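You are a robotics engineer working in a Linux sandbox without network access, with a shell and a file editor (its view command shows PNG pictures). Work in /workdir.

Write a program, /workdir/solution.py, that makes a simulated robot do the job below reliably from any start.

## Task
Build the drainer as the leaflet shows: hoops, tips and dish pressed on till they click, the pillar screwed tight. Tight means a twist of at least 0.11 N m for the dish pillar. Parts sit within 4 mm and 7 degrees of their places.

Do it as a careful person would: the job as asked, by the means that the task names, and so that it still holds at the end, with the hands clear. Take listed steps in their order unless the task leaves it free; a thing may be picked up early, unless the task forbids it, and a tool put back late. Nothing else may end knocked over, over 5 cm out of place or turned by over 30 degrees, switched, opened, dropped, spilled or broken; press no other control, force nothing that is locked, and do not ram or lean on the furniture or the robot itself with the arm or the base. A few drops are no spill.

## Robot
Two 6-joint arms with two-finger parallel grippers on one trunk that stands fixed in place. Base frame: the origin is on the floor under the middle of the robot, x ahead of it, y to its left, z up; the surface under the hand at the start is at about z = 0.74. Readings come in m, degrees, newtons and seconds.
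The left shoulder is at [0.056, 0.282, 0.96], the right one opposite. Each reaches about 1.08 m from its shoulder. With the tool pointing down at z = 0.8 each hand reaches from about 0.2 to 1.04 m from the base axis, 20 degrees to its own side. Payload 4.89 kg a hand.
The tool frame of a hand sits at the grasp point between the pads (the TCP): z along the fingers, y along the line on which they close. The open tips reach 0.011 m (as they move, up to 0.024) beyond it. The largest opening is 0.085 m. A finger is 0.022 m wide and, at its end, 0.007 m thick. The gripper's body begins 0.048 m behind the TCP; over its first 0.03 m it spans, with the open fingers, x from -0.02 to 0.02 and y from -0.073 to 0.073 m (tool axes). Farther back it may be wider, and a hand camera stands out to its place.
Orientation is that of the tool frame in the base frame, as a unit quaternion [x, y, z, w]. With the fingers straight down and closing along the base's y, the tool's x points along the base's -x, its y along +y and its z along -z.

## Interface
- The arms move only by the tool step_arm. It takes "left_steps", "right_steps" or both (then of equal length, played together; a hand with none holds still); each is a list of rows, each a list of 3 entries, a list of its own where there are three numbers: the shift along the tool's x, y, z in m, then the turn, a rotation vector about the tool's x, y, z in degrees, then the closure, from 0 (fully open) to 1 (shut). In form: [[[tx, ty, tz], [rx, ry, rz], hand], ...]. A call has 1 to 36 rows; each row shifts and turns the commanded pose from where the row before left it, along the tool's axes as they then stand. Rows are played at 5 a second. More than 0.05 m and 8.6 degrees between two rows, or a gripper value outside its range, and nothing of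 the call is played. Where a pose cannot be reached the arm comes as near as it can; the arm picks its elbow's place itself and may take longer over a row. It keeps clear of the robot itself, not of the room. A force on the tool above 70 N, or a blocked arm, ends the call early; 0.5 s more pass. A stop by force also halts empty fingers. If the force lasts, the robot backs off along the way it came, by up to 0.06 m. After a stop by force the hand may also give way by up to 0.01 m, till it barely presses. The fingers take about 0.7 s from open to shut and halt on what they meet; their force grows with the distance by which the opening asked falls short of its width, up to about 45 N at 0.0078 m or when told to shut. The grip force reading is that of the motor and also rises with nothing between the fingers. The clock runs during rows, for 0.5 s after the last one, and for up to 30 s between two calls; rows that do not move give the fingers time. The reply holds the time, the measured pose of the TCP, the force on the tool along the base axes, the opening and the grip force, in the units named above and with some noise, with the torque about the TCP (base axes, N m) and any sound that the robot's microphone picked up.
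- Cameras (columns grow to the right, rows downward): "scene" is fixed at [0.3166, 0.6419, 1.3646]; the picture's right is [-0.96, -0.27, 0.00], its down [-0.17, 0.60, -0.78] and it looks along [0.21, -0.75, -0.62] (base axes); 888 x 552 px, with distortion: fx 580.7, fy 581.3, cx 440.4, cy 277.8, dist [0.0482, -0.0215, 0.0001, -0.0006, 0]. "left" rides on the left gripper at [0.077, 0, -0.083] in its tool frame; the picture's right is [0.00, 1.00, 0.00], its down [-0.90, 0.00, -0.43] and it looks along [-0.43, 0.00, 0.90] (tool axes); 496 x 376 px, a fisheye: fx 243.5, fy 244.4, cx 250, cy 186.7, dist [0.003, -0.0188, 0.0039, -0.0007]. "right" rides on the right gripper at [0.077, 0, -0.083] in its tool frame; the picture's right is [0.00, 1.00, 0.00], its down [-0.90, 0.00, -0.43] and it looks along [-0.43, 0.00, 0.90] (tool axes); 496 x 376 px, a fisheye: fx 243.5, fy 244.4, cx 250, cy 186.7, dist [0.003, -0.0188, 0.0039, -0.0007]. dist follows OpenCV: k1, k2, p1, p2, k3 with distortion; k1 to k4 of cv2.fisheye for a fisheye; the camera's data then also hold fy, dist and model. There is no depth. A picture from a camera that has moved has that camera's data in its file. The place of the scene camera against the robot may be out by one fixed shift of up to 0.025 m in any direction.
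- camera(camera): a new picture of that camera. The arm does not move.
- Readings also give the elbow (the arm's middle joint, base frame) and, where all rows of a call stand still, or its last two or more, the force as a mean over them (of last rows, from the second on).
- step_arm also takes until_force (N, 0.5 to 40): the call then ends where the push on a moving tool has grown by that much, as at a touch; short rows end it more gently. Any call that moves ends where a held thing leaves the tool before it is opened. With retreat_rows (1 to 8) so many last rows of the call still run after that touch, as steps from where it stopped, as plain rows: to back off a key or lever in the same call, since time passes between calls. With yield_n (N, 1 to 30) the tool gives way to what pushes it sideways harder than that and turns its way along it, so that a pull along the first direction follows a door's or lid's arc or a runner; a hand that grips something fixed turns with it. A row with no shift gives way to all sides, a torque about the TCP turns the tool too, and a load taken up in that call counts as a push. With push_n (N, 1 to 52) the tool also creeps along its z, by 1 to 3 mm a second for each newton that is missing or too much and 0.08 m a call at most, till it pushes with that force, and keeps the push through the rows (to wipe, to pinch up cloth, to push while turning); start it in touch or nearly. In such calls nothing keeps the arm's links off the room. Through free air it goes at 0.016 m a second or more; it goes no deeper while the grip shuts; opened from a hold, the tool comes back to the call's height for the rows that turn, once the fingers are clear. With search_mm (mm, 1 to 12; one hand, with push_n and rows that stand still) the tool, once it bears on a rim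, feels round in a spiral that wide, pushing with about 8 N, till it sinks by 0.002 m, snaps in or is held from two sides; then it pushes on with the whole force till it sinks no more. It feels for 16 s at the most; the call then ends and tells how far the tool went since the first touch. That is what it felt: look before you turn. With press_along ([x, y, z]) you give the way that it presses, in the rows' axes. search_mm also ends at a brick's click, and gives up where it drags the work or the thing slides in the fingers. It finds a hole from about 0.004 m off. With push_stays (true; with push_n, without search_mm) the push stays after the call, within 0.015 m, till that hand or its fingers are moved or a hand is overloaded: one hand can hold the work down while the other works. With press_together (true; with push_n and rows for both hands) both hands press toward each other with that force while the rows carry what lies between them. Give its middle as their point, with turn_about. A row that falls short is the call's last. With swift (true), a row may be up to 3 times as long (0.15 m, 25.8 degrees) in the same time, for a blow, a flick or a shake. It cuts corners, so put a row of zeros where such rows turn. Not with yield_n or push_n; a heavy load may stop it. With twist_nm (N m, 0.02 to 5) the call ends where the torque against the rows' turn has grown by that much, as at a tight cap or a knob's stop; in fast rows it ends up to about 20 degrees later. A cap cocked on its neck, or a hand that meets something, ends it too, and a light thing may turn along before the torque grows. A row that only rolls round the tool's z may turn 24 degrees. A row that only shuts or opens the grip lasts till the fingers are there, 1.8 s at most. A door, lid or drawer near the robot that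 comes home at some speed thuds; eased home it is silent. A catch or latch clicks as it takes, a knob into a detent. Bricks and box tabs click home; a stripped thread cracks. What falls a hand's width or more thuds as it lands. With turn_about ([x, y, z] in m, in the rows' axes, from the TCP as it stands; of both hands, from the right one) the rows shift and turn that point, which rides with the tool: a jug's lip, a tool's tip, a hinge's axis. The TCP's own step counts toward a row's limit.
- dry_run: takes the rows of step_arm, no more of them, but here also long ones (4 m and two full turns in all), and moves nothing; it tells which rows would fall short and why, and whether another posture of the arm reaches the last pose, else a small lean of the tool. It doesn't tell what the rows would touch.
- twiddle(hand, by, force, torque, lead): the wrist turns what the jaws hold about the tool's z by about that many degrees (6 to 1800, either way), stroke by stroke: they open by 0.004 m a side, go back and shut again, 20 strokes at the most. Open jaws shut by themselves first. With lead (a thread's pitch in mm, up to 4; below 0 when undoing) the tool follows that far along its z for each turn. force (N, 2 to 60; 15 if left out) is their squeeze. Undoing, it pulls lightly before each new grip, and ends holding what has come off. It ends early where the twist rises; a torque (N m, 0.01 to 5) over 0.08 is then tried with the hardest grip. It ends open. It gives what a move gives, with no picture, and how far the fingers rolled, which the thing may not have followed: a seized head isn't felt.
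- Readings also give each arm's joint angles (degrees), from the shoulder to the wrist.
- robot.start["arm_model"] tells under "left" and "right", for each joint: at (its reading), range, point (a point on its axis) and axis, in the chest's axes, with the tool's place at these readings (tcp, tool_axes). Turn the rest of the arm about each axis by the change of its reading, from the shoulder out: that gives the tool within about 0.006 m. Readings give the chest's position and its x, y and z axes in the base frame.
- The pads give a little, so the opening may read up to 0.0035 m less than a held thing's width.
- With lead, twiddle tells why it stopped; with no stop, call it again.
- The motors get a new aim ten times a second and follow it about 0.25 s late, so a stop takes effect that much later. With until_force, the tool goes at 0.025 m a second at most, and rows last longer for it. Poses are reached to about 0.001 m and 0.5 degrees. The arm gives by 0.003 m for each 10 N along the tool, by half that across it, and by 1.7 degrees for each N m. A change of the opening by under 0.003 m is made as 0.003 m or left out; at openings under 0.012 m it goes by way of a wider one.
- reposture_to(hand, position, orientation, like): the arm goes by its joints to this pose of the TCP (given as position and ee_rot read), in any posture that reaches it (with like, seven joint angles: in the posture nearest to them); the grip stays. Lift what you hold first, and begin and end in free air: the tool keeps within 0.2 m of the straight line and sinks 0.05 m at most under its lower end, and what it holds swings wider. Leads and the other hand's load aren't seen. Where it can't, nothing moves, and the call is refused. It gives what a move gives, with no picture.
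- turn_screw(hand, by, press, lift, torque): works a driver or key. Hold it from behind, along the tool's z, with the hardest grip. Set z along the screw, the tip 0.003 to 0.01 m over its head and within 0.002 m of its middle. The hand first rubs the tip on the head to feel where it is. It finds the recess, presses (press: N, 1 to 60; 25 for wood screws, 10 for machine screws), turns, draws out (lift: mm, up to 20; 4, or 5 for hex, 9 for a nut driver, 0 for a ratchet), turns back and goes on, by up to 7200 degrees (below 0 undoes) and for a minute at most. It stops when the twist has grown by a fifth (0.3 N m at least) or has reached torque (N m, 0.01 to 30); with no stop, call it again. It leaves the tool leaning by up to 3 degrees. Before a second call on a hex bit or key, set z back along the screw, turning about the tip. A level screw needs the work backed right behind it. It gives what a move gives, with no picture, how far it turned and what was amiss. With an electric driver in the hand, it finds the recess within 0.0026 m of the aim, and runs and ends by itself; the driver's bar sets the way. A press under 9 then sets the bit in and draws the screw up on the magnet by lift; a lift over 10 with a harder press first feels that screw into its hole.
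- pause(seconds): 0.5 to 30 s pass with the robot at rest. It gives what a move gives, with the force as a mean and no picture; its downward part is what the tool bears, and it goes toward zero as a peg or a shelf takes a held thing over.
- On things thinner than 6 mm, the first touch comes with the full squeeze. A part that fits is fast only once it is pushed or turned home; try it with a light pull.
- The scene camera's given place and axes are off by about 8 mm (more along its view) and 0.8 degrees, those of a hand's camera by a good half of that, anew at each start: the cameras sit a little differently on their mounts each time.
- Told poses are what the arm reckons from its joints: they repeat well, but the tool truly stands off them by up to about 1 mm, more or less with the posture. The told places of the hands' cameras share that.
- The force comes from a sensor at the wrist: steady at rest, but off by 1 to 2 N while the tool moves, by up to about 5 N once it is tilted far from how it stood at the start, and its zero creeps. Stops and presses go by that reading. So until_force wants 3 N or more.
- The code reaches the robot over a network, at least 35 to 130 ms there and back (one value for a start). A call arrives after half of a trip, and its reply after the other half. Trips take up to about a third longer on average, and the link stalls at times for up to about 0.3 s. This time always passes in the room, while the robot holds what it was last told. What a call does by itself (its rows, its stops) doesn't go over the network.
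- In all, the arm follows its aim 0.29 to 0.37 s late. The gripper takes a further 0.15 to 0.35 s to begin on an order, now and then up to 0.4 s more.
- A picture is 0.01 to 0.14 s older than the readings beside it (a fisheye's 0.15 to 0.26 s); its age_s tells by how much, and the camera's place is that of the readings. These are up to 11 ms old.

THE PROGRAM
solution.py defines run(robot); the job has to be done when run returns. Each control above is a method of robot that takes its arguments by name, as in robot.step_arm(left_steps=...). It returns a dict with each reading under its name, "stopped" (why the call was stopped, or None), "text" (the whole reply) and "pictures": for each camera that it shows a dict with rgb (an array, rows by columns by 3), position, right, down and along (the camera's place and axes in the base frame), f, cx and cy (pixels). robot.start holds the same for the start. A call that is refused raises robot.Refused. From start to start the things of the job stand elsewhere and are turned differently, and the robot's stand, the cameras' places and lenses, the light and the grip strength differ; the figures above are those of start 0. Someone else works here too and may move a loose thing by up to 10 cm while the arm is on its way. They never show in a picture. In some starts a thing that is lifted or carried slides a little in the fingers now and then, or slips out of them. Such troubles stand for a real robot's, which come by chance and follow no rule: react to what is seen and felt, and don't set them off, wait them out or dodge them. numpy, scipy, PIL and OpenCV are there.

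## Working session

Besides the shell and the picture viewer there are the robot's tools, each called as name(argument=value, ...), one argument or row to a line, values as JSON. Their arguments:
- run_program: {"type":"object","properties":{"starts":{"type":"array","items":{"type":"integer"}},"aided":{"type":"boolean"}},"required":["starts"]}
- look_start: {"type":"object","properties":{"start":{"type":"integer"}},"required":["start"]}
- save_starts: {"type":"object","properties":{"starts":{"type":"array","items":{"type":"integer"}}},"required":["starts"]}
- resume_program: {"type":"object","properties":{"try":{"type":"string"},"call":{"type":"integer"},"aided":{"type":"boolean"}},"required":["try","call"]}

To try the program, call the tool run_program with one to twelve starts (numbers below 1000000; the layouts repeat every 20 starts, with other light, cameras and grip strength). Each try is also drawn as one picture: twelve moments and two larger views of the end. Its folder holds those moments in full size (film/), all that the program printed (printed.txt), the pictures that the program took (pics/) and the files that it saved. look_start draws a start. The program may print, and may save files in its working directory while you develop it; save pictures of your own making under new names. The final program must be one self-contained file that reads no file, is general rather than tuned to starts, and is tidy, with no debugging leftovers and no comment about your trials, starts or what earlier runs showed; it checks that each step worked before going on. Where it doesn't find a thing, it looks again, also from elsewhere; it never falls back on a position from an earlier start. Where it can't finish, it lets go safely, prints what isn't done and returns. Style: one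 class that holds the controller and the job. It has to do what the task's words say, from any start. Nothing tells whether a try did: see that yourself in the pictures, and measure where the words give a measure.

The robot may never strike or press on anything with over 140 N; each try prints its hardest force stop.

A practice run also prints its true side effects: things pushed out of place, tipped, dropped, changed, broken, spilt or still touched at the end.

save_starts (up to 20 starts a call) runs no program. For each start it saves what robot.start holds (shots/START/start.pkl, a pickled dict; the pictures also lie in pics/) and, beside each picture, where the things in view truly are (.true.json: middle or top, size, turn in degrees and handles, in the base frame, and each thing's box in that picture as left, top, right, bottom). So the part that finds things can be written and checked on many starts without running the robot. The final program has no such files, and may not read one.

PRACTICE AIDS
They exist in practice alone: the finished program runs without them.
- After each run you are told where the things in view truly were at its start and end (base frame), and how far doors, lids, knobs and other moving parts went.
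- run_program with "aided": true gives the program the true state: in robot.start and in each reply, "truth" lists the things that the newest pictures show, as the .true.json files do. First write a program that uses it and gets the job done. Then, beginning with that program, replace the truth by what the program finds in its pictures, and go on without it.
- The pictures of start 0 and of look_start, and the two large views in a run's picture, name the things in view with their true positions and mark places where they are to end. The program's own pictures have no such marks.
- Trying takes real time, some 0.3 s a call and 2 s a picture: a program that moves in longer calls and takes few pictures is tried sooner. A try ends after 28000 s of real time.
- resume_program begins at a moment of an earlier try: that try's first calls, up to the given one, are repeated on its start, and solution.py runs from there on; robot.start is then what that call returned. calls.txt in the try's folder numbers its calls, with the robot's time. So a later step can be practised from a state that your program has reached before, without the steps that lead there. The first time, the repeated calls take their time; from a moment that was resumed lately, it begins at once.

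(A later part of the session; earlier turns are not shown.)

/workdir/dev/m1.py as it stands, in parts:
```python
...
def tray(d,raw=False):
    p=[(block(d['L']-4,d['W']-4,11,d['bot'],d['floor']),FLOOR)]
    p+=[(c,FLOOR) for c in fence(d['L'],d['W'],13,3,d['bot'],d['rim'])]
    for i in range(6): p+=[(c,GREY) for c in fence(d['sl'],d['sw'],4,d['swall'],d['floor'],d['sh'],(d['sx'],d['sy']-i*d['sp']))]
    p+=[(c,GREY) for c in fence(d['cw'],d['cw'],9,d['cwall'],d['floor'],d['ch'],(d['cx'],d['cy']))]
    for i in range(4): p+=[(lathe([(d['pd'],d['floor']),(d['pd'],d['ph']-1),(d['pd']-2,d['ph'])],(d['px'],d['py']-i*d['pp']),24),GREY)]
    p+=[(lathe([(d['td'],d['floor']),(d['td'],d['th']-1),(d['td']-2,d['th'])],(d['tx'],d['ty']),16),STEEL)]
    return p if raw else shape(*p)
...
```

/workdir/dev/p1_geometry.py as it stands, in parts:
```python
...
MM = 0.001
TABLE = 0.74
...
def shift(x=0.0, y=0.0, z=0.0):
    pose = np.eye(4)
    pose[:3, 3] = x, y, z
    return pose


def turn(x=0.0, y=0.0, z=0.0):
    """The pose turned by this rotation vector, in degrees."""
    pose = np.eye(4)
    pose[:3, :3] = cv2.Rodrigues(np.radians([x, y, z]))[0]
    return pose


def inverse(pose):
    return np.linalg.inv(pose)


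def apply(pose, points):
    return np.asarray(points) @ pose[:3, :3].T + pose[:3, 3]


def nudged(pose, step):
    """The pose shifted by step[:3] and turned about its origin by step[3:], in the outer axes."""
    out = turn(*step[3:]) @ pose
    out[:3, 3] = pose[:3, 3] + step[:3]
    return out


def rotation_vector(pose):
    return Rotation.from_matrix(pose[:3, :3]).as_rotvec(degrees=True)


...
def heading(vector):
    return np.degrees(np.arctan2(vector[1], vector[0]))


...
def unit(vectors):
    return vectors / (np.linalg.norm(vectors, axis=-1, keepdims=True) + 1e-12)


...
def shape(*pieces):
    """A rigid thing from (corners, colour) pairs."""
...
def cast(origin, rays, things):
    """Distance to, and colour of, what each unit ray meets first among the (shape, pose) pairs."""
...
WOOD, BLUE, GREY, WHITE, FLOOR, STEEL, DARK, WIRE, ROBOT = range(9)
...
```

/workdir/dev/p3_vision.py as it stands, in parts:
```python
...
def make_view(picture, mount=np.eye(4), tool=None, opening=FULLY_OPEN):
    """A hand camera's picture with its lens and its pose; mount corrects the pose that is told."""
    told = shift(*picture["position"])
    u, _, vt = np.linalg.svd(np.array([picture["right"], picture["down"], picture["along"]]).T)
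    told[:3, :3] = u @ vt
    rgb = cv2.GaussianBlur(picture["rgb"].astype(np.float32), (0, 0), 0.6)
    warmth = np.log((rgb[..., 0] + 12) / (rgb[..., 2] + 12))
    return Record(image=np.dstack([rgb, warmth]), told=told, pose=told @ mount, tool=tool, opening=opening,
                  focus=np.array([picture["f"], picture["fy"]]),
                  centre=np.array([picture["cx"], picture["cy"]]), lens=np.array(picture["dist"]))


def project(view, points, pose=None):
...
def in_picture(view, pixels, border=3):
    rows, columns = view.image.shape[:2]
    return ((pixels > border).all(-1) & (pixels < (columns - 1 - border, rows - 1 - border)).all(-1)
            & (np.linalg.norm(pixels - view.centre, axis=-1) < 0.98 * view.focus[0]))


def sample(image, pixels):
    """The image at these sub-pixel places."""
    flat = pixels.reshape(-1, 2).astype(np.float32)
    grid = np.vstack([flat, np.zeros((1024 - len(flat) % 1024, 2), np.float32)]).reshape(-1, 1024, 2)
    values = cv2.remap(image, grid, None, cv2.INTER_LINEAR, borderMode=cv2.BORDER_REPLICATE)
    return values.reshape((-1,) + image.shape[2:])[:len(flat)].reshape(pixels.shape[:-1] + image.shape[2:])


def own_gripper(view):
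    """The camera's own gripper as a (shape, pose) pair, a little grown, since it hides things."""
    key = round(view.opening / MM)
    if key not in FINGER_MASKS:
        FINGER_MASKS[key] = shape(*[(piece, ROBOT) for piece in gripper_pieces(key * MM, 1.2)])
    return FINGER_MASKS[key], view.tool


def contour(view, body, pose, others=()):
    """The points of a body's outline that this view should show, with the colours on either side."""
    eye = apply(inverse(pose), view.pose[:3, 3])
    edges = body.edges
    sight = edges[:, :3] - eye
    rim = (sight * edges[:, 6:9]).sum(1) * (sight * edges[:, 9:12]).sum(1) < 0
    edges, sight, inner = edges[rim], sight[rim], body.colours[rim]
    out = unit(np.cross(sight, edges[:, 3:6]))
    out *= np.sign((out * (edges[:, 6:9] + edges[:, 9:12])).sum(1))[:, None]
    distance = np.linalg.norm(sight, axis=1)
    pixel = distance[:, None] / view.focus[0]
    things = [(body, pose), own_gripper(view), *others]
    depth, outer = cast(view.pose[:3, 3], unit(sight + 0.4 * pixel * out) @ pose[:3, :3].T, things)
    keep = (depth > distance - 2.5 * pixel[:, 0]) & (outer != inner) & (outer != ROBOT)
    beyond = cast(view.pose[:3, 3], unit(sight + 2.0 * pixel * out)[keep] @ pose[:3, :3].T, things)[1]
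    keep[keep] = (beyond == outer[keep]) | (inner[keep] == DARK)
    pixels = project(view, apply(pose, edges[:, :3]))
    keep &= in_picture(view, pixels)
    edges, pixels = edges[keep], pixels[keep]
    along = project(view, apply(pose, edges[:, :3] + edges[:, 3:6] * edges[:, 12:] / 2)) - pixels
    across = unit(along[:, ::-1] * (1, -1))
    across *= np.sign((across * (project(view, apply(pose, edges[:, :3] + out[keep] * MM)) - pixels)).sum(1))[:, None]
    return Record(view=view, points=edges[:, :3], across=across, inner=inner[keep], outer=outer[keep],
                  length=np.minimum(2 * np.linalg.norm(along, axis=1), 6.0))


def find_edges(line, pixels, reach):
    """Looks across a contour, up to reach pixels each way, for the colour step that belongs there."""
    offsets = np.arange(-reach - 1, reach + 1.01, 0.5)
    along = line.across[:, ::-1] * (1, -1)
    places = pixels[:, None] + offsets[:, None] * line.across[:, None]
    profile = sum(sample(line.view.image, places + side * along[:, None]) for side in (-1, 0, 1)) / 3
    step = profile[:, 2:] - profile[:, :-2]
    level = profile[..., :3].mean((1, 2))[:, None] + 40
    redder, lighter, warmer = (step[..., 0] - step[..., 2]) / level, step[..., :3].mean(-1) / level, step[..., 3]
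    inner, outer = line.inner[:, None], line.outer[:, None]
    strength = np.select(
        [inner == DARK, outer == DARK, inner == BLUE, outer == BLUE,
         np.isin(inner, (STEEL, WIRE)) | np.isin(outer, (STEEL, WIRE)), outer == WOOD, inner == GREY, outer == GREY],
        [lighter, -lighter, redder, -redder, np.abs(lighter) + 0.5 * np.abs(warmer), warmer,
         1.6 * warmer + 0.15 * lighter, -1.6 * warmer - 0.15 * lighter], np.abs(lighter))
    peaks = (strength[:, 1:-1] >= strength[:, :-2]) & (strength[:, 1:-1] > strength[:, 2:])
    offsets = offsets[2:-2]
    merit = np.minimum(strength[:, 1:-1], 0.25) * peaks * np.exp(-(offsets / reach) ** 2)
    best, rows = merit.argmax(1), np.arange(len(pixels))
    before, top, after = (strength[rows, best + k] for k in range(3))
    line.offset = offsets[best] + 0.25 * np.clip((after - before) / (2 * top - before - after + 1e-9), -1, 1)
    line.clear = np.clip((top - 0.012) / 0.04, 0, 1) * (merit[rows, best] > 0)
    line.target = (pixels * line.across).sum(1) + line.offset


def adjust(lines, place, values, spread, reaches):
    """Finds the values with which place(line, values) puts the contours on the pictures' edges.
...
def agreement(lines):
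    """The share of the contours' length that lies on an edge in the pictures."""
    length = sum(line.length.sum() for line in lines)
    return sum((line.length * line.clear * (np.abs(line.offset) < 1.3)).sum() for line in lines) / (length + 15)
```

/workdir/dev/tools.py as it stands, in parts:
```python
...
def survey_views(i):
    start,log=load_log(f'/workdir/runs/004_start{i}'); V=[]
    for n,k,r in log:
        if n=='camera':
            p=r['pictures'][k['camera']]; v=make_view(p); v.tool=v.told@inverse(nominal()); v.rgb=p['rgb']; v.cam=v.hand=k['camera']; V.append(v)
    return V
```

View /workdir/v/a.png

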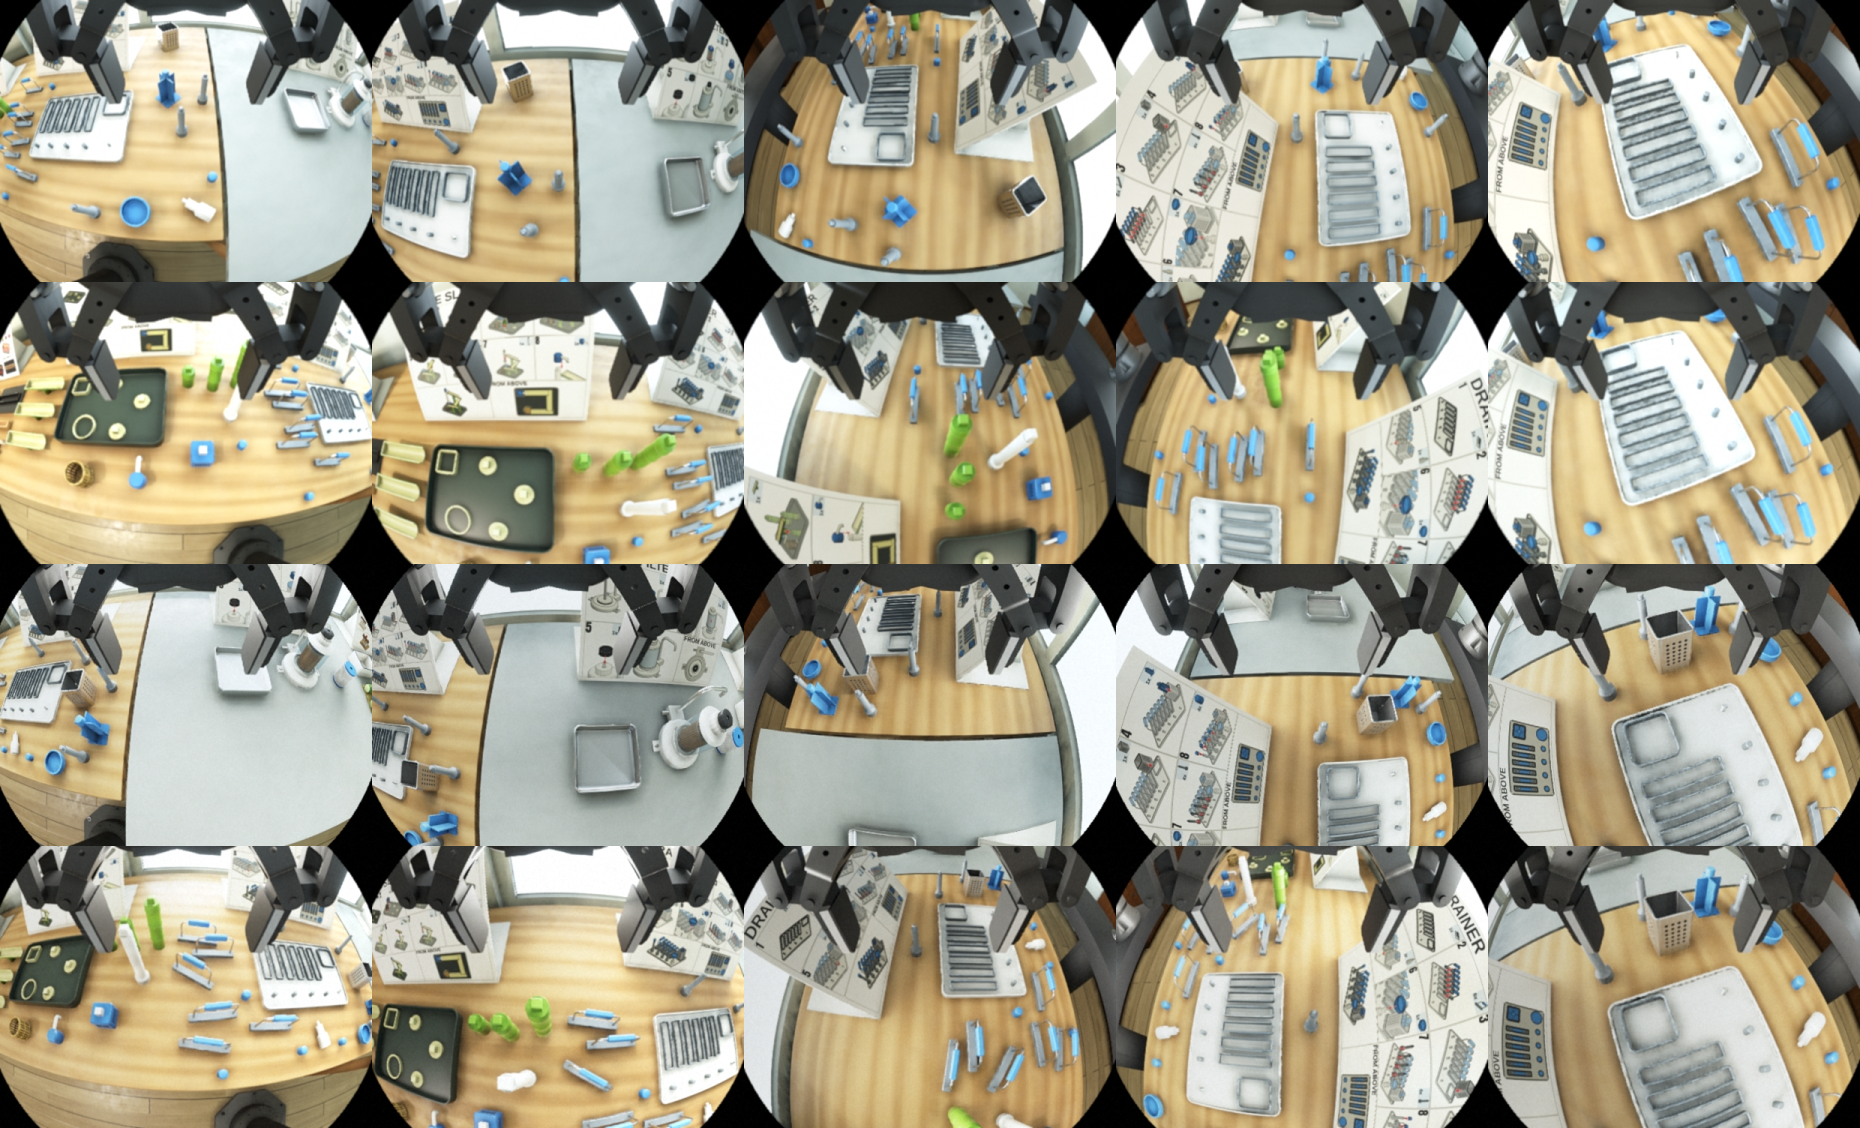

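```bash
cd /workdir; cat >> dev/p3_vision.py <<'EOF'


def fit(body, pose, views, spread, rounds=((7, 4), (3, 2)), others=(), frames=None):
    """Refines a body's pose on the views; spread (m and degrees) is how far off it may be.

    With frames (a pose for each view) the pose is given in these, as for a thing in the fingers."""
    frames = frames or [np.eye(4)] * len(views)
    values, found = np.zeros(6), Record(pose=pose, quality=0.0, seen=0.0, lines=[])
    for reaches in rounds:
        lines = []
        for view, frame in zip(views, frames):
            line = contour(view, body, frame @ found.pose, others)
            line.eye = inverse(frame) @ view.pose
            lines += [line] if len(line.points) > 3 else []
        if not lines:
            break
        values, cover = adjust(lines, lambda line, step: project(
            line.view, apply(nudged(pose, step), line.points), line.eye), values, spread, reaches)
        found = Record(pose=nudged(pose, values), step=values, doubt=np.sqrt(np.diag(cover)), lines=lines,
                       quality=agreement(lines), seen=sum(line.length.sum() for line in lines))
    return found


def calibrate(tray, views):
    """How a hand's camera truly sits on its mount, from views of the tray with the hand turned."""
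    values = np.zeros(12 + 3 * len(views))
    spread = [0.02, 0.02, 0, 0, 0, 3] + [0.005] * 3 + [0.5] * 3 + [0.0002] * 3 * len(views)

    def mount(trial):
        return shift(*trial[6:9]) @ turn(*trial[9:12])

    def place(line, trial):
        points = apply(nudged(tray, trial[:6]), line.points) + trial[line.slot:line.slot + 3]
        return project(line.view, points, line.view.told @ mount(trial))

    for reaches, colours in (((16, 10, 6), [FLOOR]), ((5, 3), [FLOOR, GREY]), ((2.5, 2), [FLOOR, GREY])):
        lines = []
        for k, view in enumerate(views):
            view.pose = view.told @ mount(values)
            lines.append(contour(view, TRAY, nudged(tray, values[:6]), colours=colours))
            lines[-1].slot = 12 + 3 * k
        values, _ = adjust(lines, place, values, spread, reaches)
    for view in views:
        view.pose = view.told @ mount(values)
    return Record(mount=mount(values), tray=nudged(tray, values[:6]), quality=agreement(lines))


def neutral_warmth(tray, views):
    """The warmth that a camera gives to the tray's plain floor."""
    spots = apply(tray, [[-0.042, y, TRAY_FLOOR * MM] for y in np.linspace(-0.12, 0.12, 25)])
    pixels = [project(view, spots) for view in views]
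    return np.median(np.concatenate([sample(v.image, p[in_picture(v, p)])[:, 3] for v, p in zip(views, pixels)]))


# ---------------------------------------------------------------- finding things in several views

CELL, LAYER = 0.003, 0.006


def silhouette(view, things, grow=0):
    """Mask of the pixels that the (shape, pose) pairs cover."""
    mask = np.zeros(view.image.shape[:2], np.uint8)
    for body, pose in things:
        for piece in body.solids:
            pixels = project(view, apply(pose, np.vstack([piece.corners, piece.edges[:, :3]])))
            cv2.fillConvexPoly(mask, cv2.convexHull(pixels.round().astype(np.int32)), 1)
    return cv2.dilate(mask, np.ones((2 * grow + 1,) * 2, np.uint8)) > 0


def ramp(values, low, high):
    return np.clip((values - low) / (high - low), 0, 1)


def colour_classes(view, hidden=()):
    """For each pixel: is it usable, and is it blue, not wood, grey, white or dark."""
    rows, columns = view.image.shape[:2]
    usable = in_picture(view, np.dstack(np.meshgrid(np.arange(columns), np.arange(rows))))
    usable &= ~silhouette(view, [own_gripper(view), *hidden], 3)
    red, green, _, warmth = np.moveaxis(view.image, 2, 0)
    warmth = warmth - view.neutral
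    wood = ramp(warmth, 0.12, 0.26) * ramp((red - green) / (green + 12), -0.06, 0.0)
    level = view.image[..., :3].mean(2)
    level = level / np.percentile(level[usable & ((wood > 0.9) | (wood.max() <= 0.9))], 60)
    blue = ramp(warmth, -0.26, -0.42)
    plain = (1 - wood) * (1 - blue)
    maps = [np.ones_like(blue), blue, 1 - wood, plain * ramp(level, 1.45, 1.2), plain * ramp(level, 0.95, 1.15),
            (1 - blue) * ramp(level, 0.72, 0.55)]
    return (np.dstack(maps) * usable[..., None]).astype(np.float32)


def occupancy(views, low, high, heights, cell=CELL, hidden=(), least=1.5):
    """For a grid over the table: in what share of the views each cell shows each colour class."""
    xs, ys = (np.arange(a, b, cell, dtype=np.float32) for a, b in zip(low, high))
    points = np.stack(np.meshgrid(xs, ys, np.float32(0), indexing="ij"), -1)[:, :, 0]
    total = np.zeros((6, len(heights), len(xs), len(ys)), np.float32)
    for view in views:
        classes = colour_classes(view, hidden)
        for k, height in enumerate(heights):
            points[..., 2] = TABLE + height
            total[:, k] += np.moveaxis(cv2.remap(classes, project(view, points), None, cv2.INTER_NEAREST), 2, 0)
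    total[1:] /= np.maximum(total[0], least)
    return Record(low=np.array(low), count=total[0], solid=total[2],
                  share={BLUE: total[1], FLOOR: total[2], GREY: total[3], WHITE: total[4], DARK: total[5]})


def template(body):
    """Points inside a body and points just outside it, for each of its colours."""
    if not hasattr(body, "template"):
        step = np.clip(body.radius / 20, 0.002, 0.006)
        axes = [np.arange(a - 0.012, b + 0.012, step) for a, b in zip(body.corners.min(0), body.corners.max(0))]
        points = np.stack(np.meshgrid(*axes), -1).reshape(-1, 3) + 1e-4
        outside = np.array([(points @ s.faces[:, :3].T + s.faces[:, 3]).max(1) for s in body.solids])
        colours, body.template = np.array([s.colour for s in body.solids]), {}
        shuffle = np.random.default_rng(0).permutation
        for colour in set(colours) & ({FLOOR} if body is TRAY else {BLUE, GREY, WHITE, DARK}):
            away = outside[colours == colour].min(0)
            inner, outer = points[away < (step / 2 if colour == DARK else 0)], points[(away > 0.006) & (away < 0.011)]
            if colour in (DARK, FLOOR):
                outer = outer[np.abs(outer[:, 2] - inner[:, 2].mean()) < 0.005]
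            body.template[colour] = shuffle(inner)[:70], shuffle(outer)[:110]
    return body.template


def candidates(grid, body, rest, yaws, count):
    """The likeliest poses of a body that lies on the table in the pose rest, each with a score."""
    border = int(body.radius / CELL * 2) + 8
    layers, rows, columns = grid.count.shape
    padded = {colour: np.pad(grid.share[colour] ** 2, ((0, 0), (border,) * 2, (border,) * 2))
              for colour in template(body)}
    best, best_yaw = np.zeros((rows, columns), np.float32), np.zeros((rows, columns))
    for yaw in yaws:
        score = np.zeros_like(best)
        for colour, groups in template(body).items():
            for sign, points in zip((1, -1), groups):
                points = apply(turn(z=yaw) @ rest, points)
                points = points[points[:, 2] > 0]
                total = np.zeros_like(best)
                for (i, j), height in zip((points[:, :2] / CELL).round().astype(int) + border, points[:, 2]):
                    total += padded[colour][min(int(height / LAYER), layers - 1), i:i + rows, j:j + columns]
                score += sign * total / len(points) / len(padded)
        best_yaw[score > best] = yaw
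        best = np.maximum(best, score)
    peaks = np.argwhere((best == ndimage.maximum_filter(best, 9)) & (best > 0.15))
    peaks = sorted(peaks, key=lambda at: -best[tuple(at)])[:count]
    return [(best[tuple(at)], shift(*(grid.low + at * CELL), TABLE) @ turn(z=best_yaw[tuple(at)]) @ rest)
            for at in peaks]


def best_views(views, body, pose, count):
    """The nearest of the views that show this place."""
    middle = apply(pose, body.middle)

    def shows(view):
        way = middle - view.pose[:3, 3]
        return (in_picture(view, project(view, middle), 15)
                and cast(view.pose[:3, 3], unit(way)[None], [own_gripper(view)])[0][0] > np.linalg.norm(way))

    return sorted(filter(shows, views), key=lambda view: np.linalg.norm(view.pose[:3, 3] - middle))[:count]


def find_tray(views):
    grid = occupancy(views, (0.35, -0.45), (0.9, 0.45), [0.008], least=1)
    guesses = [pose @ turn(z=flip) for _, pose in candidates(grid, TRAY, np.eye(4), range(-90, 90, 3), 2)
               for flip in (0, 180)]
    fits = [fit(TRAY, pose, best_views(views, TRAY, pose, 1), [0.01, 0.01, 0.01, 0, 0, 3], ((9, 5), (3, 2)))
            for pose in guesses]
    return max(fits, key=lambda found: found.quality, default=None)
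EOF
python3 - <<'EOF'
s=open('/workdir/dev/p3_vision.py').read()
s=s.replace('def contour(view, body, pose, others=()):','def contour(view, body, pose, others=(), colours=(BLUE, GREY, WHITE, FLOOR, STEEL, DARK)):')
s=s.replace("(sight * edges[:, 9:12]).sum(1) < 0\n","(sight * edges[:, 9:12]).sum(1) < 0\n    rim &= np.isin(body.colours, colours)\n")
s=s.replace("& (outer != ROBOT)","& (outer != ROBOT) & (outer != WIRE)")
s=s.replace("np.isin(inner, (STEEL, WIRE)) | np.isin(outer, (STEEL, WIRE))","(inner == STEEL) | (outer == STEEL)")
s=s.replace("tool=tool, opening=opening,","tool=tool, opening=opening, neutral=0.0,")
open('/workdir/dev/p3_vision.py','w').write(s)
EOF
cat > dev/t1.py <<'EOF'
exec(open('/workdir/dev/tools.py').read())
np.set_printoptions(suppress=True,linewidth=200)
out={}
for i in (1,3,4,7,8,10,13,18):
    V=survey_views(i); t=time.time()
    f=find_tray([V[4],V[14]]); print(i,'tray',f.pose[:3,3].round(4),heading(f.pose[:3,0]).round(1),round(f.quality,2),round(time.time()-t,1))
    for h,ids in (('right',range(5,10)),('left',range(15,20))):
        t=time.time(); T=f.pose.copy(); T[2,3]=TABLE
        c=calibrate(T,[V[k] for k in ids]+[V[ids[0]-1]]); n=neutral_warmth(c.tray,[V[k] for k in ids])
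        print('   ',h,(c.mount[:3,3]*1e3).round(1),rotation_vector(c.mount).round(2),c.tray[:3,3].round(4),heading(c.tray[:3,0]).round(2),round(c.quality,2),round(n,3),round(time.time()-t,1))
        out[i,h]=(c.mount,c.tray,n)
pickle.dump(out,open('/workdir/dev/cal4.pkl','wb'))
EOF
python3 dev/t1.py
```

```text
1 tray [0.6413 0.0281 0.7457] -0.5 0.61 0.5
    right [-1.6 -0.3  1. ] [-0.19  0.32  0.25] [0.64   0.0296 0.74  ] -0.01 0.84 0.05 0.4
    left [-0.9 -1.7  1.7] [ 0.41  0.28 -0.42] [0.64   0.0297 0.74  ] -0.06 0.83 0.047 0.4
3 tray [0.6323 0.0287 0.7365] -0.3 0.71 0.3
    right [-1.3 -1.1 10.7] [-0.32  0.21 -0.05] [0.6401 0.0295 0.74  ] 0.06 0.86 0.036 0.4
    left [-4.1  3.5  0.4] [-0.57  0.47 -0.44] [0.64   0.0291 0.74  ] 0.22 0.84 0.002 0.4
4 tray [ 0.6409 -0.0706  0.74  ] 0.1 0.72 0.3
    right [ 2.1 -6.6  0.8] [-0.63 -0.08 -0.19] [ 0.6394 -0.0686  0.74  ] 0.17 0.8 0.022 0.4
    left [ 0.4 -1.8  6.5] [-0.11 -0.52 -0.32] [ 0.6404 -0.0698  0.74  ] 0.12 0.76 0.054 0.4
7 tray [ 0.5911 -0.1226  0.7437] -0.2 0.76 0.3
    right [ 1.  -3.6  2.2] [-0.1   0.08 -0.33] [ 0.5899 -0.1206  0.74  ] 0.07 0.78 -0.005 0.4
    left [-3.8  3.5 -3.2] [-0.29 -0.17 -0.14] [ 0.591  -0.1196  0.74  ] -0.02 0.73 -0.0 0.4
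8 tray [0.589  0.026  0.7405] -0.1 0.63 0.3
    right [ 0.5 -1.   1.6] [-0.18  0.58 -0.22] [0.5895 0.0307 0.74  ] 0.26 0.8 0.103 0.4
    left [ 0.4 -2.2  1.3] [-0.53  0.48 -0.07] [0.5912 0.03   0.74  ] -0.0 0.78 -0.009 0.4
10 tray [ 0.6913 -0.017   0.7311] 0.1 0.37 0.3
    right [ 1.6  1.8 -7.1] [-0.11  0.85 -0.37] [ 0.6899 -0.0202  0.74  ] 0.16 0.8 -0.006 0.4
    left [-2.3  1.4  3.3] [-0.13 -0.03 -0.07] [ 0.6907 -0.0198  0.74  ] 0.18 0.73 -0.047 0.4
13 tray [0.5855 0.0822 0.7476] 0.2 0.62 0.3
    right [-4.   0.2 -0.8] [ 0.17  0.72 -0.33] [0.5902 0.0796 0.74  ] 0.19 0.78 -0.02 0.4
    left [-2.5 -1.8 10.4] [-0.51  0.02  0.06] [0.5902 0.0803 0.74  ] 0.0 0.74 -0.004 0.4
18 tray [0.6036 0.0283 0.7351] 0.2 0.48 0.3
    right [  1.   -1.8 -11.3] [-0.41  0.4   0.06] [0.5896 0.0293 0.74  ] 0.02 0.76 0.008 0.4
    left [  1.4  -8.2 -11.4] [0.32 0.08 0.11] [0.5898 0.0297 0.74  ] 0.15 0.68 -0.007 0.4
```

```bash
cd /workdir && ls -la . dev runs && cat dev/p1_geometry.py dev/p2_kit.py
```

```text
.:
total 44
drwxr-xr-x  8 agent agent  4096 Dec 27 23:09 .
drwxr-xr-x 22 root  root   4096 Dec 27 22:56 ..
drwxr-xr-x  2 agent agent  4096 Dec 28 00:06 dev
drwxr-xr-x  2 agent agent  4096 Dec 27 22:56 pics
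drwxr-xr-x 12 agent agent  4096 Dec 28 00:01 runs
drwxr-xr-x 22 agent agent  4096 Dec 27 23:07 shots
-rw-r--r--  1 agent agent 10771 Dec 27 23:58 solution.py
drwxr-xr-x  3 agent agent  4096 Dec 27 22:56 start0
drwxr-xr-x  2 agent agent  4096 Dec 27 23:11 v

dev:
total 100
drwxr-xr-x 2 agent agent  4096 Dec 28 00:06 .
drwxr-xr-x 8 agent agent  4096 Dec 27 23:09 ..
-rw-r--r-- 1 agent agent  2711 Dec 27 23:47 ba.py
-rw-r--r-- 1 agent agent  2504 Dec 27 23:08 base.py
-rw-r--r-- 1 agent agent   928 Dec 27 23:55 cal0.pkl
-rw-r--r-- 1 agent agent  5666 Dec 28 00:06 cal4.pkl
-rw-r--r-- 1 agent agent  1252 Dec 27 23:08 e1.py
-rw-r--r-- 1 agent agent  3180 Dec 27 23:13 e2.py
-rw-r--r-- 1 agent agent  1260 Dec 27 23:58 e3.py
-rw-r--r-- 1 agent agent   860 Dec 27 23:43 geo0.py
-rw-r--r-- 1 agent agent  1656 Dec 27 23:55 m1.py
-rw-r--r-- 1 agent agent  3525 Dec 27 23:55 m2.py
-rw-r--r-- 1 agent agent  1254 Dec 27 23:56 m3.py
-rw-r--r-- 1 agent agent  7851 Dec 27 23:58 p1_geometry.py
-rw-r--r-- 1 agent agent  2070 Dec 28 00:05 p2_kit.py
-rw-r--r-- 1 agent agent 16058 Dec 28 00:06 p3_vision.py
-rw-r--r-- 1 agent agent  1660 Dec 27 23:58 rec.py
-rw-r--r-- 1 agent agent   809 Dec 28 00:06 t1.py
-rw-r--r-- 1 agent agent  5569 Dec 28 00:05 tools.py

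runs:
total 48
drwxr-xr-x 12 agent agent 4096 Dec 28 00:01 .
drwxr-xr-x  8 agent agent 4096 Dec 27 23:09 ..
drwxr-xr-x  4 agent agent 4096 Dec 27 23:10 002_start0
drwxr-xr-x  4 agent agent 4096 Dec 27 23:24 003_start0
drwxr-xr-x  4 agent agent 4096 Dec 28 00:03 004_start1
drwxr-xr-x  4 agent agent 4096 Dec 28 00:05 004_start10
drwxr-xr-x  4 agent agent 4096 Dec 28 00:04 004_start13
drwxr-xr-x  4 agent agent 4096 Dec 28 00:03 004_start18
drwxr-xr-x  4 agent agent 4096 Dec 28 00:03 004_start3
drwxr-xr-x  4 agent agent 4096 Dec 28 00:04 004_start4
drwxr-xr-x  4 agent agent 4096 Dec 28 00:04 004_start7
drwxr-xr-x  4 agent agent 4096 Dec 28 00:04 004_start8
from types import SimpleNamespace as Record

import cv2
import numpy as np
from scipy import ndimage
from scipy.spatial import ConvexHull, cKDTree
from scipy.spatial.transform import Rotation

MM = 0.001
TABLE = 0.74
UP = np.array([0.0, 0.0, 1.0])
HANDS = ("left", "right")


# ---------------------------------------------------------------- poses (4 x 4 matrices)

def shift(x=0.0, y=0.0, z=0.0):
    pose = np.eye(4)
    pose[:3, 3] = x, y, z
    return pose


def turn(x=0.0, y=0.0, z=0.0):
    """The pose turned by this rotation vector, in degrees."""
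    pose = np.eye(4)
    pose[:3, :3] = cv2.Rodrigues(np.radians([x, y, z]))[0]
    return pose


def inverse(pose):
    return np.linalg.inv(pose)


def apply(pose, points):
    return np.asarray(points) @ pose[:3, :3].T + pose[:3, 3]


def nudged(pose, step):
    """The pose shifted by step[:3] and turned about its origin by step[3:], in the outer axes."""
    out = turn(*step[3:]) @ pose
    out[:3, 3] = pose[:3, 3] + step[:3]
    return out


def rotation_vector(pose):
    return Rotation.from_matrix(pose[:3, :3]).as_rotvec(degrees=True)


def gap(a, b):
    """Distance and angle between two poses."""
    return np.linalg.norm(a[:3, 3] - b[:3, 3]), np.linalg.norm(rotation_vector(inverse(a) @ b))


def heading(vector):
    return np.degrees(np.arctan2(vector[1], vector[0]))


def wrapped(angle, period=360.0):
    return (angle + period / 2) % period - period / 2


def unit(vectors):
    return vectors / (np.linalg.norm(vectors, axis=-1, keepdims=True) + 1e-12)


def pointing_down(x, y, z, yaw=0.0):
    """Tool pose with the fingers down; at yaw 0 they close along y, the camera toward the robot."""
    return shift(x, y, z) @ turn(z=yaw) @ turn(y=180)


# ---------------------------------------------------------------- shapes made of convex solids

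def outline(length, width, radius, z, centre=(0, 0), corner=4):
    """A rounded rectangle at height z (mm)."""
    points = []
    for quarter, (sx, sy) in enumerate([(1, 1), (-1, 1), (-1, -1), (1, -1)]):
        for angle in np.radians(90 * quarter + np.linspace(0, 90, corner)):
            points.append([centre[0] + sx * (length / 2 - radius) + radius * np.cos(angle),
                           centre[1] + sy * (width / 2 - radius) + radius * np.sin(angle), z])
    return np.array(points)


def block(length, width, radius, low, high, centre=(0, 0)):
    return np.vstack([outline(length, width, radius, z, centre) for z in (low, high)])


def lathe(profile, centre=(0, 0), sides=32):
    """The corners of a round solid with these (diameter, height) pairs (mm)."""
    angles = np.arange(sides) * 2 * np.pi / sides
    return np.array([[centre[0] + d / 2 * np.cos(a), centre[1] + d / 2 * np.sin(a), z]
                     for d, z in profile for a in angles])


def rod(start, end, diameter):
    start, way = np.array(start, float), np.subtract(end, start)
    swing = Rotation.align_vectors([way], [UP])[0]
    return start + swing.apply(lathe([(diameter, 0), (diameter, np.linalg.norm(way))], sides=8))


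def fence(length, width, radius, wall, low, high, centre=(0, 0)):
    """The convex pieces of a wall round a rounded rectangle (mm)."""
    rings = [outline(length - 2 * d, width - 2 * d, max(radius - d, 0.3), z, centre, 3)
             for d in (0, wall) for z in (low, high)]
    return [np.vstack([ring[[i - 1, i]] for ring in rings]) for i in range(len(rings[0]))]


def solid(corners, colour):
    """A convex solid from its corners in mm: its faces, and points spread along its edges."""
    corners = np.asarray(corners, float) * MM
    hull = ConvexHull(corners)
    normals = hull.equations[:, :3]
    edges = []
    for face, (triangle, others) in enumerate(zip(hull.simplices, hull.neighbors)):
        for k, other in enumerate(others):
            if other > face and normals[face] @ normals[other] < 1 - 1e-7:
                a, b = corners[np.delete(triangle, k)]
                length = np.linalg.norm(b - a)
                count = int(np.ceil(length / (2.5 * MM + length / 40)))
                edges += [np.r_[a + (b - a) * (i + 0.5) / count, (b - a) / length,
                                normals[face], normals[other], length / count] for i in range(count)]
    middle = (corners.min(0) + corners.max(0)) / 2
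    return Record(corners=corners, colour=colour, edges=np.array(edges), middle=middle,
                  faces=np.unique(hull.equations.round(8), axis=0),
                  radius=np.linalg.norm(corners - middle, axis=1).max())


def shape(*pieces):
    """A rigid thing from (corners, colour) pairs."""
    solids = [solid(*piece) for piece in pieces]
    corners = np.vstack([s.corners for s in solids])
    middle = (corners.min(0) + corners.max(0)) / 2
    return Record(solids=solids, corners=corners, middle=middle,
                  radius=np.linalg.norm(corners - middle, axis=1).max(),
                  middles=np.array([s.middle for s in solids]), radii=np.array([s.radius for s in solids]),
                  edges=np.vstack([s.edges for s in solids]),
                  colours=np.concatenate([[s.colour] * len(s.edges) for s in solids]))


def cast(origin, rays, things):
    """Distance to, and colour of, what each unit ray meets first among the (shape, pose) pairs."""
    depth, colour = np.full(len(rays), np.inf), np.full(len(rays), WOOD)
    for body, pose in things:
        start, ways = apply(inverse(pose), origin), rays @ pose[:3, :3]
        to = body.middle - start
        near = np.flatnonzero(to @ to - np.maximum(ways @ to, 0) ** 2 < body.radius ** 2)
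        if not len(near):
            continue
        to = body.middles - start
        passes = ((to ** 2).sum(1) - body.radii ** 2)[:, None] < np.maximum(to @ ways[near].T, 0) ** 2
        for k in np.flatnonzero(passes.any(1)):
            piece, which = body.solids[k], near[passes[k]]
            slope = ways[which] @ piece.faces[:, :3].T + 1e-12
            reach = -(piece.faces[:, :3] @ start + piece.faces[:, 3]) / slope
            enter = np.where(slope < 0, reach, -np.inf).max(1)
            leave = np.where(slope > 0, reach, np.inf).min(1)
            hit = (enter < leave) & (enter > 0) & (enter < depth[which])
            depth[which[hit]], colour[which[hit]] = enter[hit], piece.colour
    return depth, colour


WOOD, BLUE, GREY, WHITE, FLOOR, STEEL, DARK, WIRE, ROBOT = range(9)
FULLY_OPEN = 0.0853


def finger_reach(opening):
    """How far the finger tips reach beyond the TCP at this opening."""
    return np.sqrt(0.0575 ** 2 - (opening / 2 - 0.0057) ** 2) - 0.033


def gripper_pieces(opening, margin=0.0):
    """The corners (mm, tool frame) of the convex pieces of a gripper, grown by a margin in mm."""
    face, tip = opening / 2 / MM, finger_reach(opening) / MM
    swing = 0.8 * (1 - opening / FULLY_OPEN)
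    knuckle = 30.6 + 31.5 * np.cos(swing) + 3.8 * np.sin(swing), -83.5 + 31.5 * np.sin(swing) - 3.8 * np.cos(swing)
    sections = [
        (11, [(face, tip), (face + 7.5, tip), (face + 14, tip - 19), (face + 14, tip - 40), (face, tip - 40)]),
        (14, [(face + 2, tip - 38), (face + 14, tip - 36), (face + 30, tip - 44), (knuckle[0] + 7, knuckle[1]),
              (knuckle[0], knuckle[1] - 7), (30, -90), (face + 2, tip - 50)]),
        (19.5, [(face + 1.5, tip - 41), (face + 8, tip - 38), (face + 14, tip - 44), (19, -82), (7, -74)])]
    pieces = [np.array([[x, side * y, z] for x in (-half, half) for y, z in section])
              for half, section in sections for side in (-1, 1)]
    pieces += [block(62, 84, 14, -100, -59), lathe([(78, -85), (84, -200)], sides=12),
               block(26, 34, 2, -118, -72, (-47, 0))]
    if margin:
        cube = margin * np.array([[x, y, z] for x in (-1, 1) for y in (-1, 1) for z in (-1, 1)])
        pieces = [(piece[:, None] + cube).reshape(-1, 3) for piece in pieces]
    return pieces


# ---------------------------------------------------------------- the kit (mm; origins at the foot, z up)

TRAY_FLOOR = 8.0
SLOTS = [(28.1, 121.9 - 33 * i) for i in range(6)]
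PINS = [(-66.0, 117.8 - 56 * i) for i in range(4)]
CUP_SEAT = (49.2, -104.3)
STUD = (-60.3, -112.2)

TRAY = shape(
    (block(194, 291, 11, 3.5, TRAY_FLOOR), FLOOR),
    *[(piece, FLOOR) for piece in fence(197.5, 295, 13, 3, 3.5, 13)],
    *[(piece, GREY) for at in SLOTS for piece in fence(107, 23, 4, 3.2, TRAY_FLOOR, 13, at)],
    *[(piece, GREY) for piece in fence(62.5, 62.5, 9, 2.2, TRAY_FLOOR, 18, CUP_SEAT)],
    *[(lathe([(9.3, TRAY_FLOOR), (9.3, 23.2), (7.3, 24.2)], at, 24), GREY) for at in PINS],
    (lathe([(7, TRAY_FLOOR), (7, 19.4), (5, 20.4)], STUD, 16), STEEL))

WIRE_PATH = [(42, 0, 11), (42, 0, 54), (39, 0, 62), (32, 0, 66), (23, 0, 66)]
SHAPES = {
    "hoop": shape(
        (block(100, 16, 1.5, 0, 11.5), GREY), (block(47, 9.6, 1.5, 58.5, 72), BLUE),
        *[(rod(np.multiply(a, (side, 1, 1)), np.multiply(b, (side, 1, 1)), 4), WIRE)
          for side in (-1, 1) for a, b in zip(WIRE_PATH, WIRE_PATH[1:])]),
    "cup": shape((block(55.4, 55.4, 6, 0, 79.3), STEEL), (block(49, 49, 4, 79, 79.4), DARK)),
    "divider": shape(
        (block(47.6, 47.6, 4, 0, 4), BLUE), (block(47.6, 3, 0.3, 4, 73.5), BLUE), (block(3, 47.6, 0.3, 4, 73.5), BLUE),
        (lathe([(6, 73.5), (6, 79.7)], sides=12), BLUE), (lathe([(15.6, 79.7), (15.6, 92.5), (13.6, 93.5)]), BLUE)),
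    "pillar": shape(
        (lathe([(29.4, 0), (29.4, 28.6), (18.9, 35)]), WHITE), (lathe([(18.9, 35), (18.9, 54.8)]), WHITE),
        (lathe([(8.6, 54.8), (8.6, 63.7), (7, 64.5)]), WHITE)),
    "dish": shape(
        (lathe([(27.6, 0), (27.6, 10)]), BLUE), (lathe([(27.6, 10), (56.8, 14.4), (56.8, 27.4), (55.4, 28.1)]), BLUE)),
    "peg": shape(
        (lathe([(25.4, 0), (25.4, 17.5), (14.6, 22.6)]), GREY), (lathe([(14.6, 22.6), (14, 84.5)]), GREY),
        (lathe([(8.4, 84.5), (8.4, 93.7), (7, 94.4)]), GREY)),
    "tip": shape((lathe([(18.8, 0), (18.8, 17), (16.4, 19.6), (10, 20.6)]), BLUE)),
}
```

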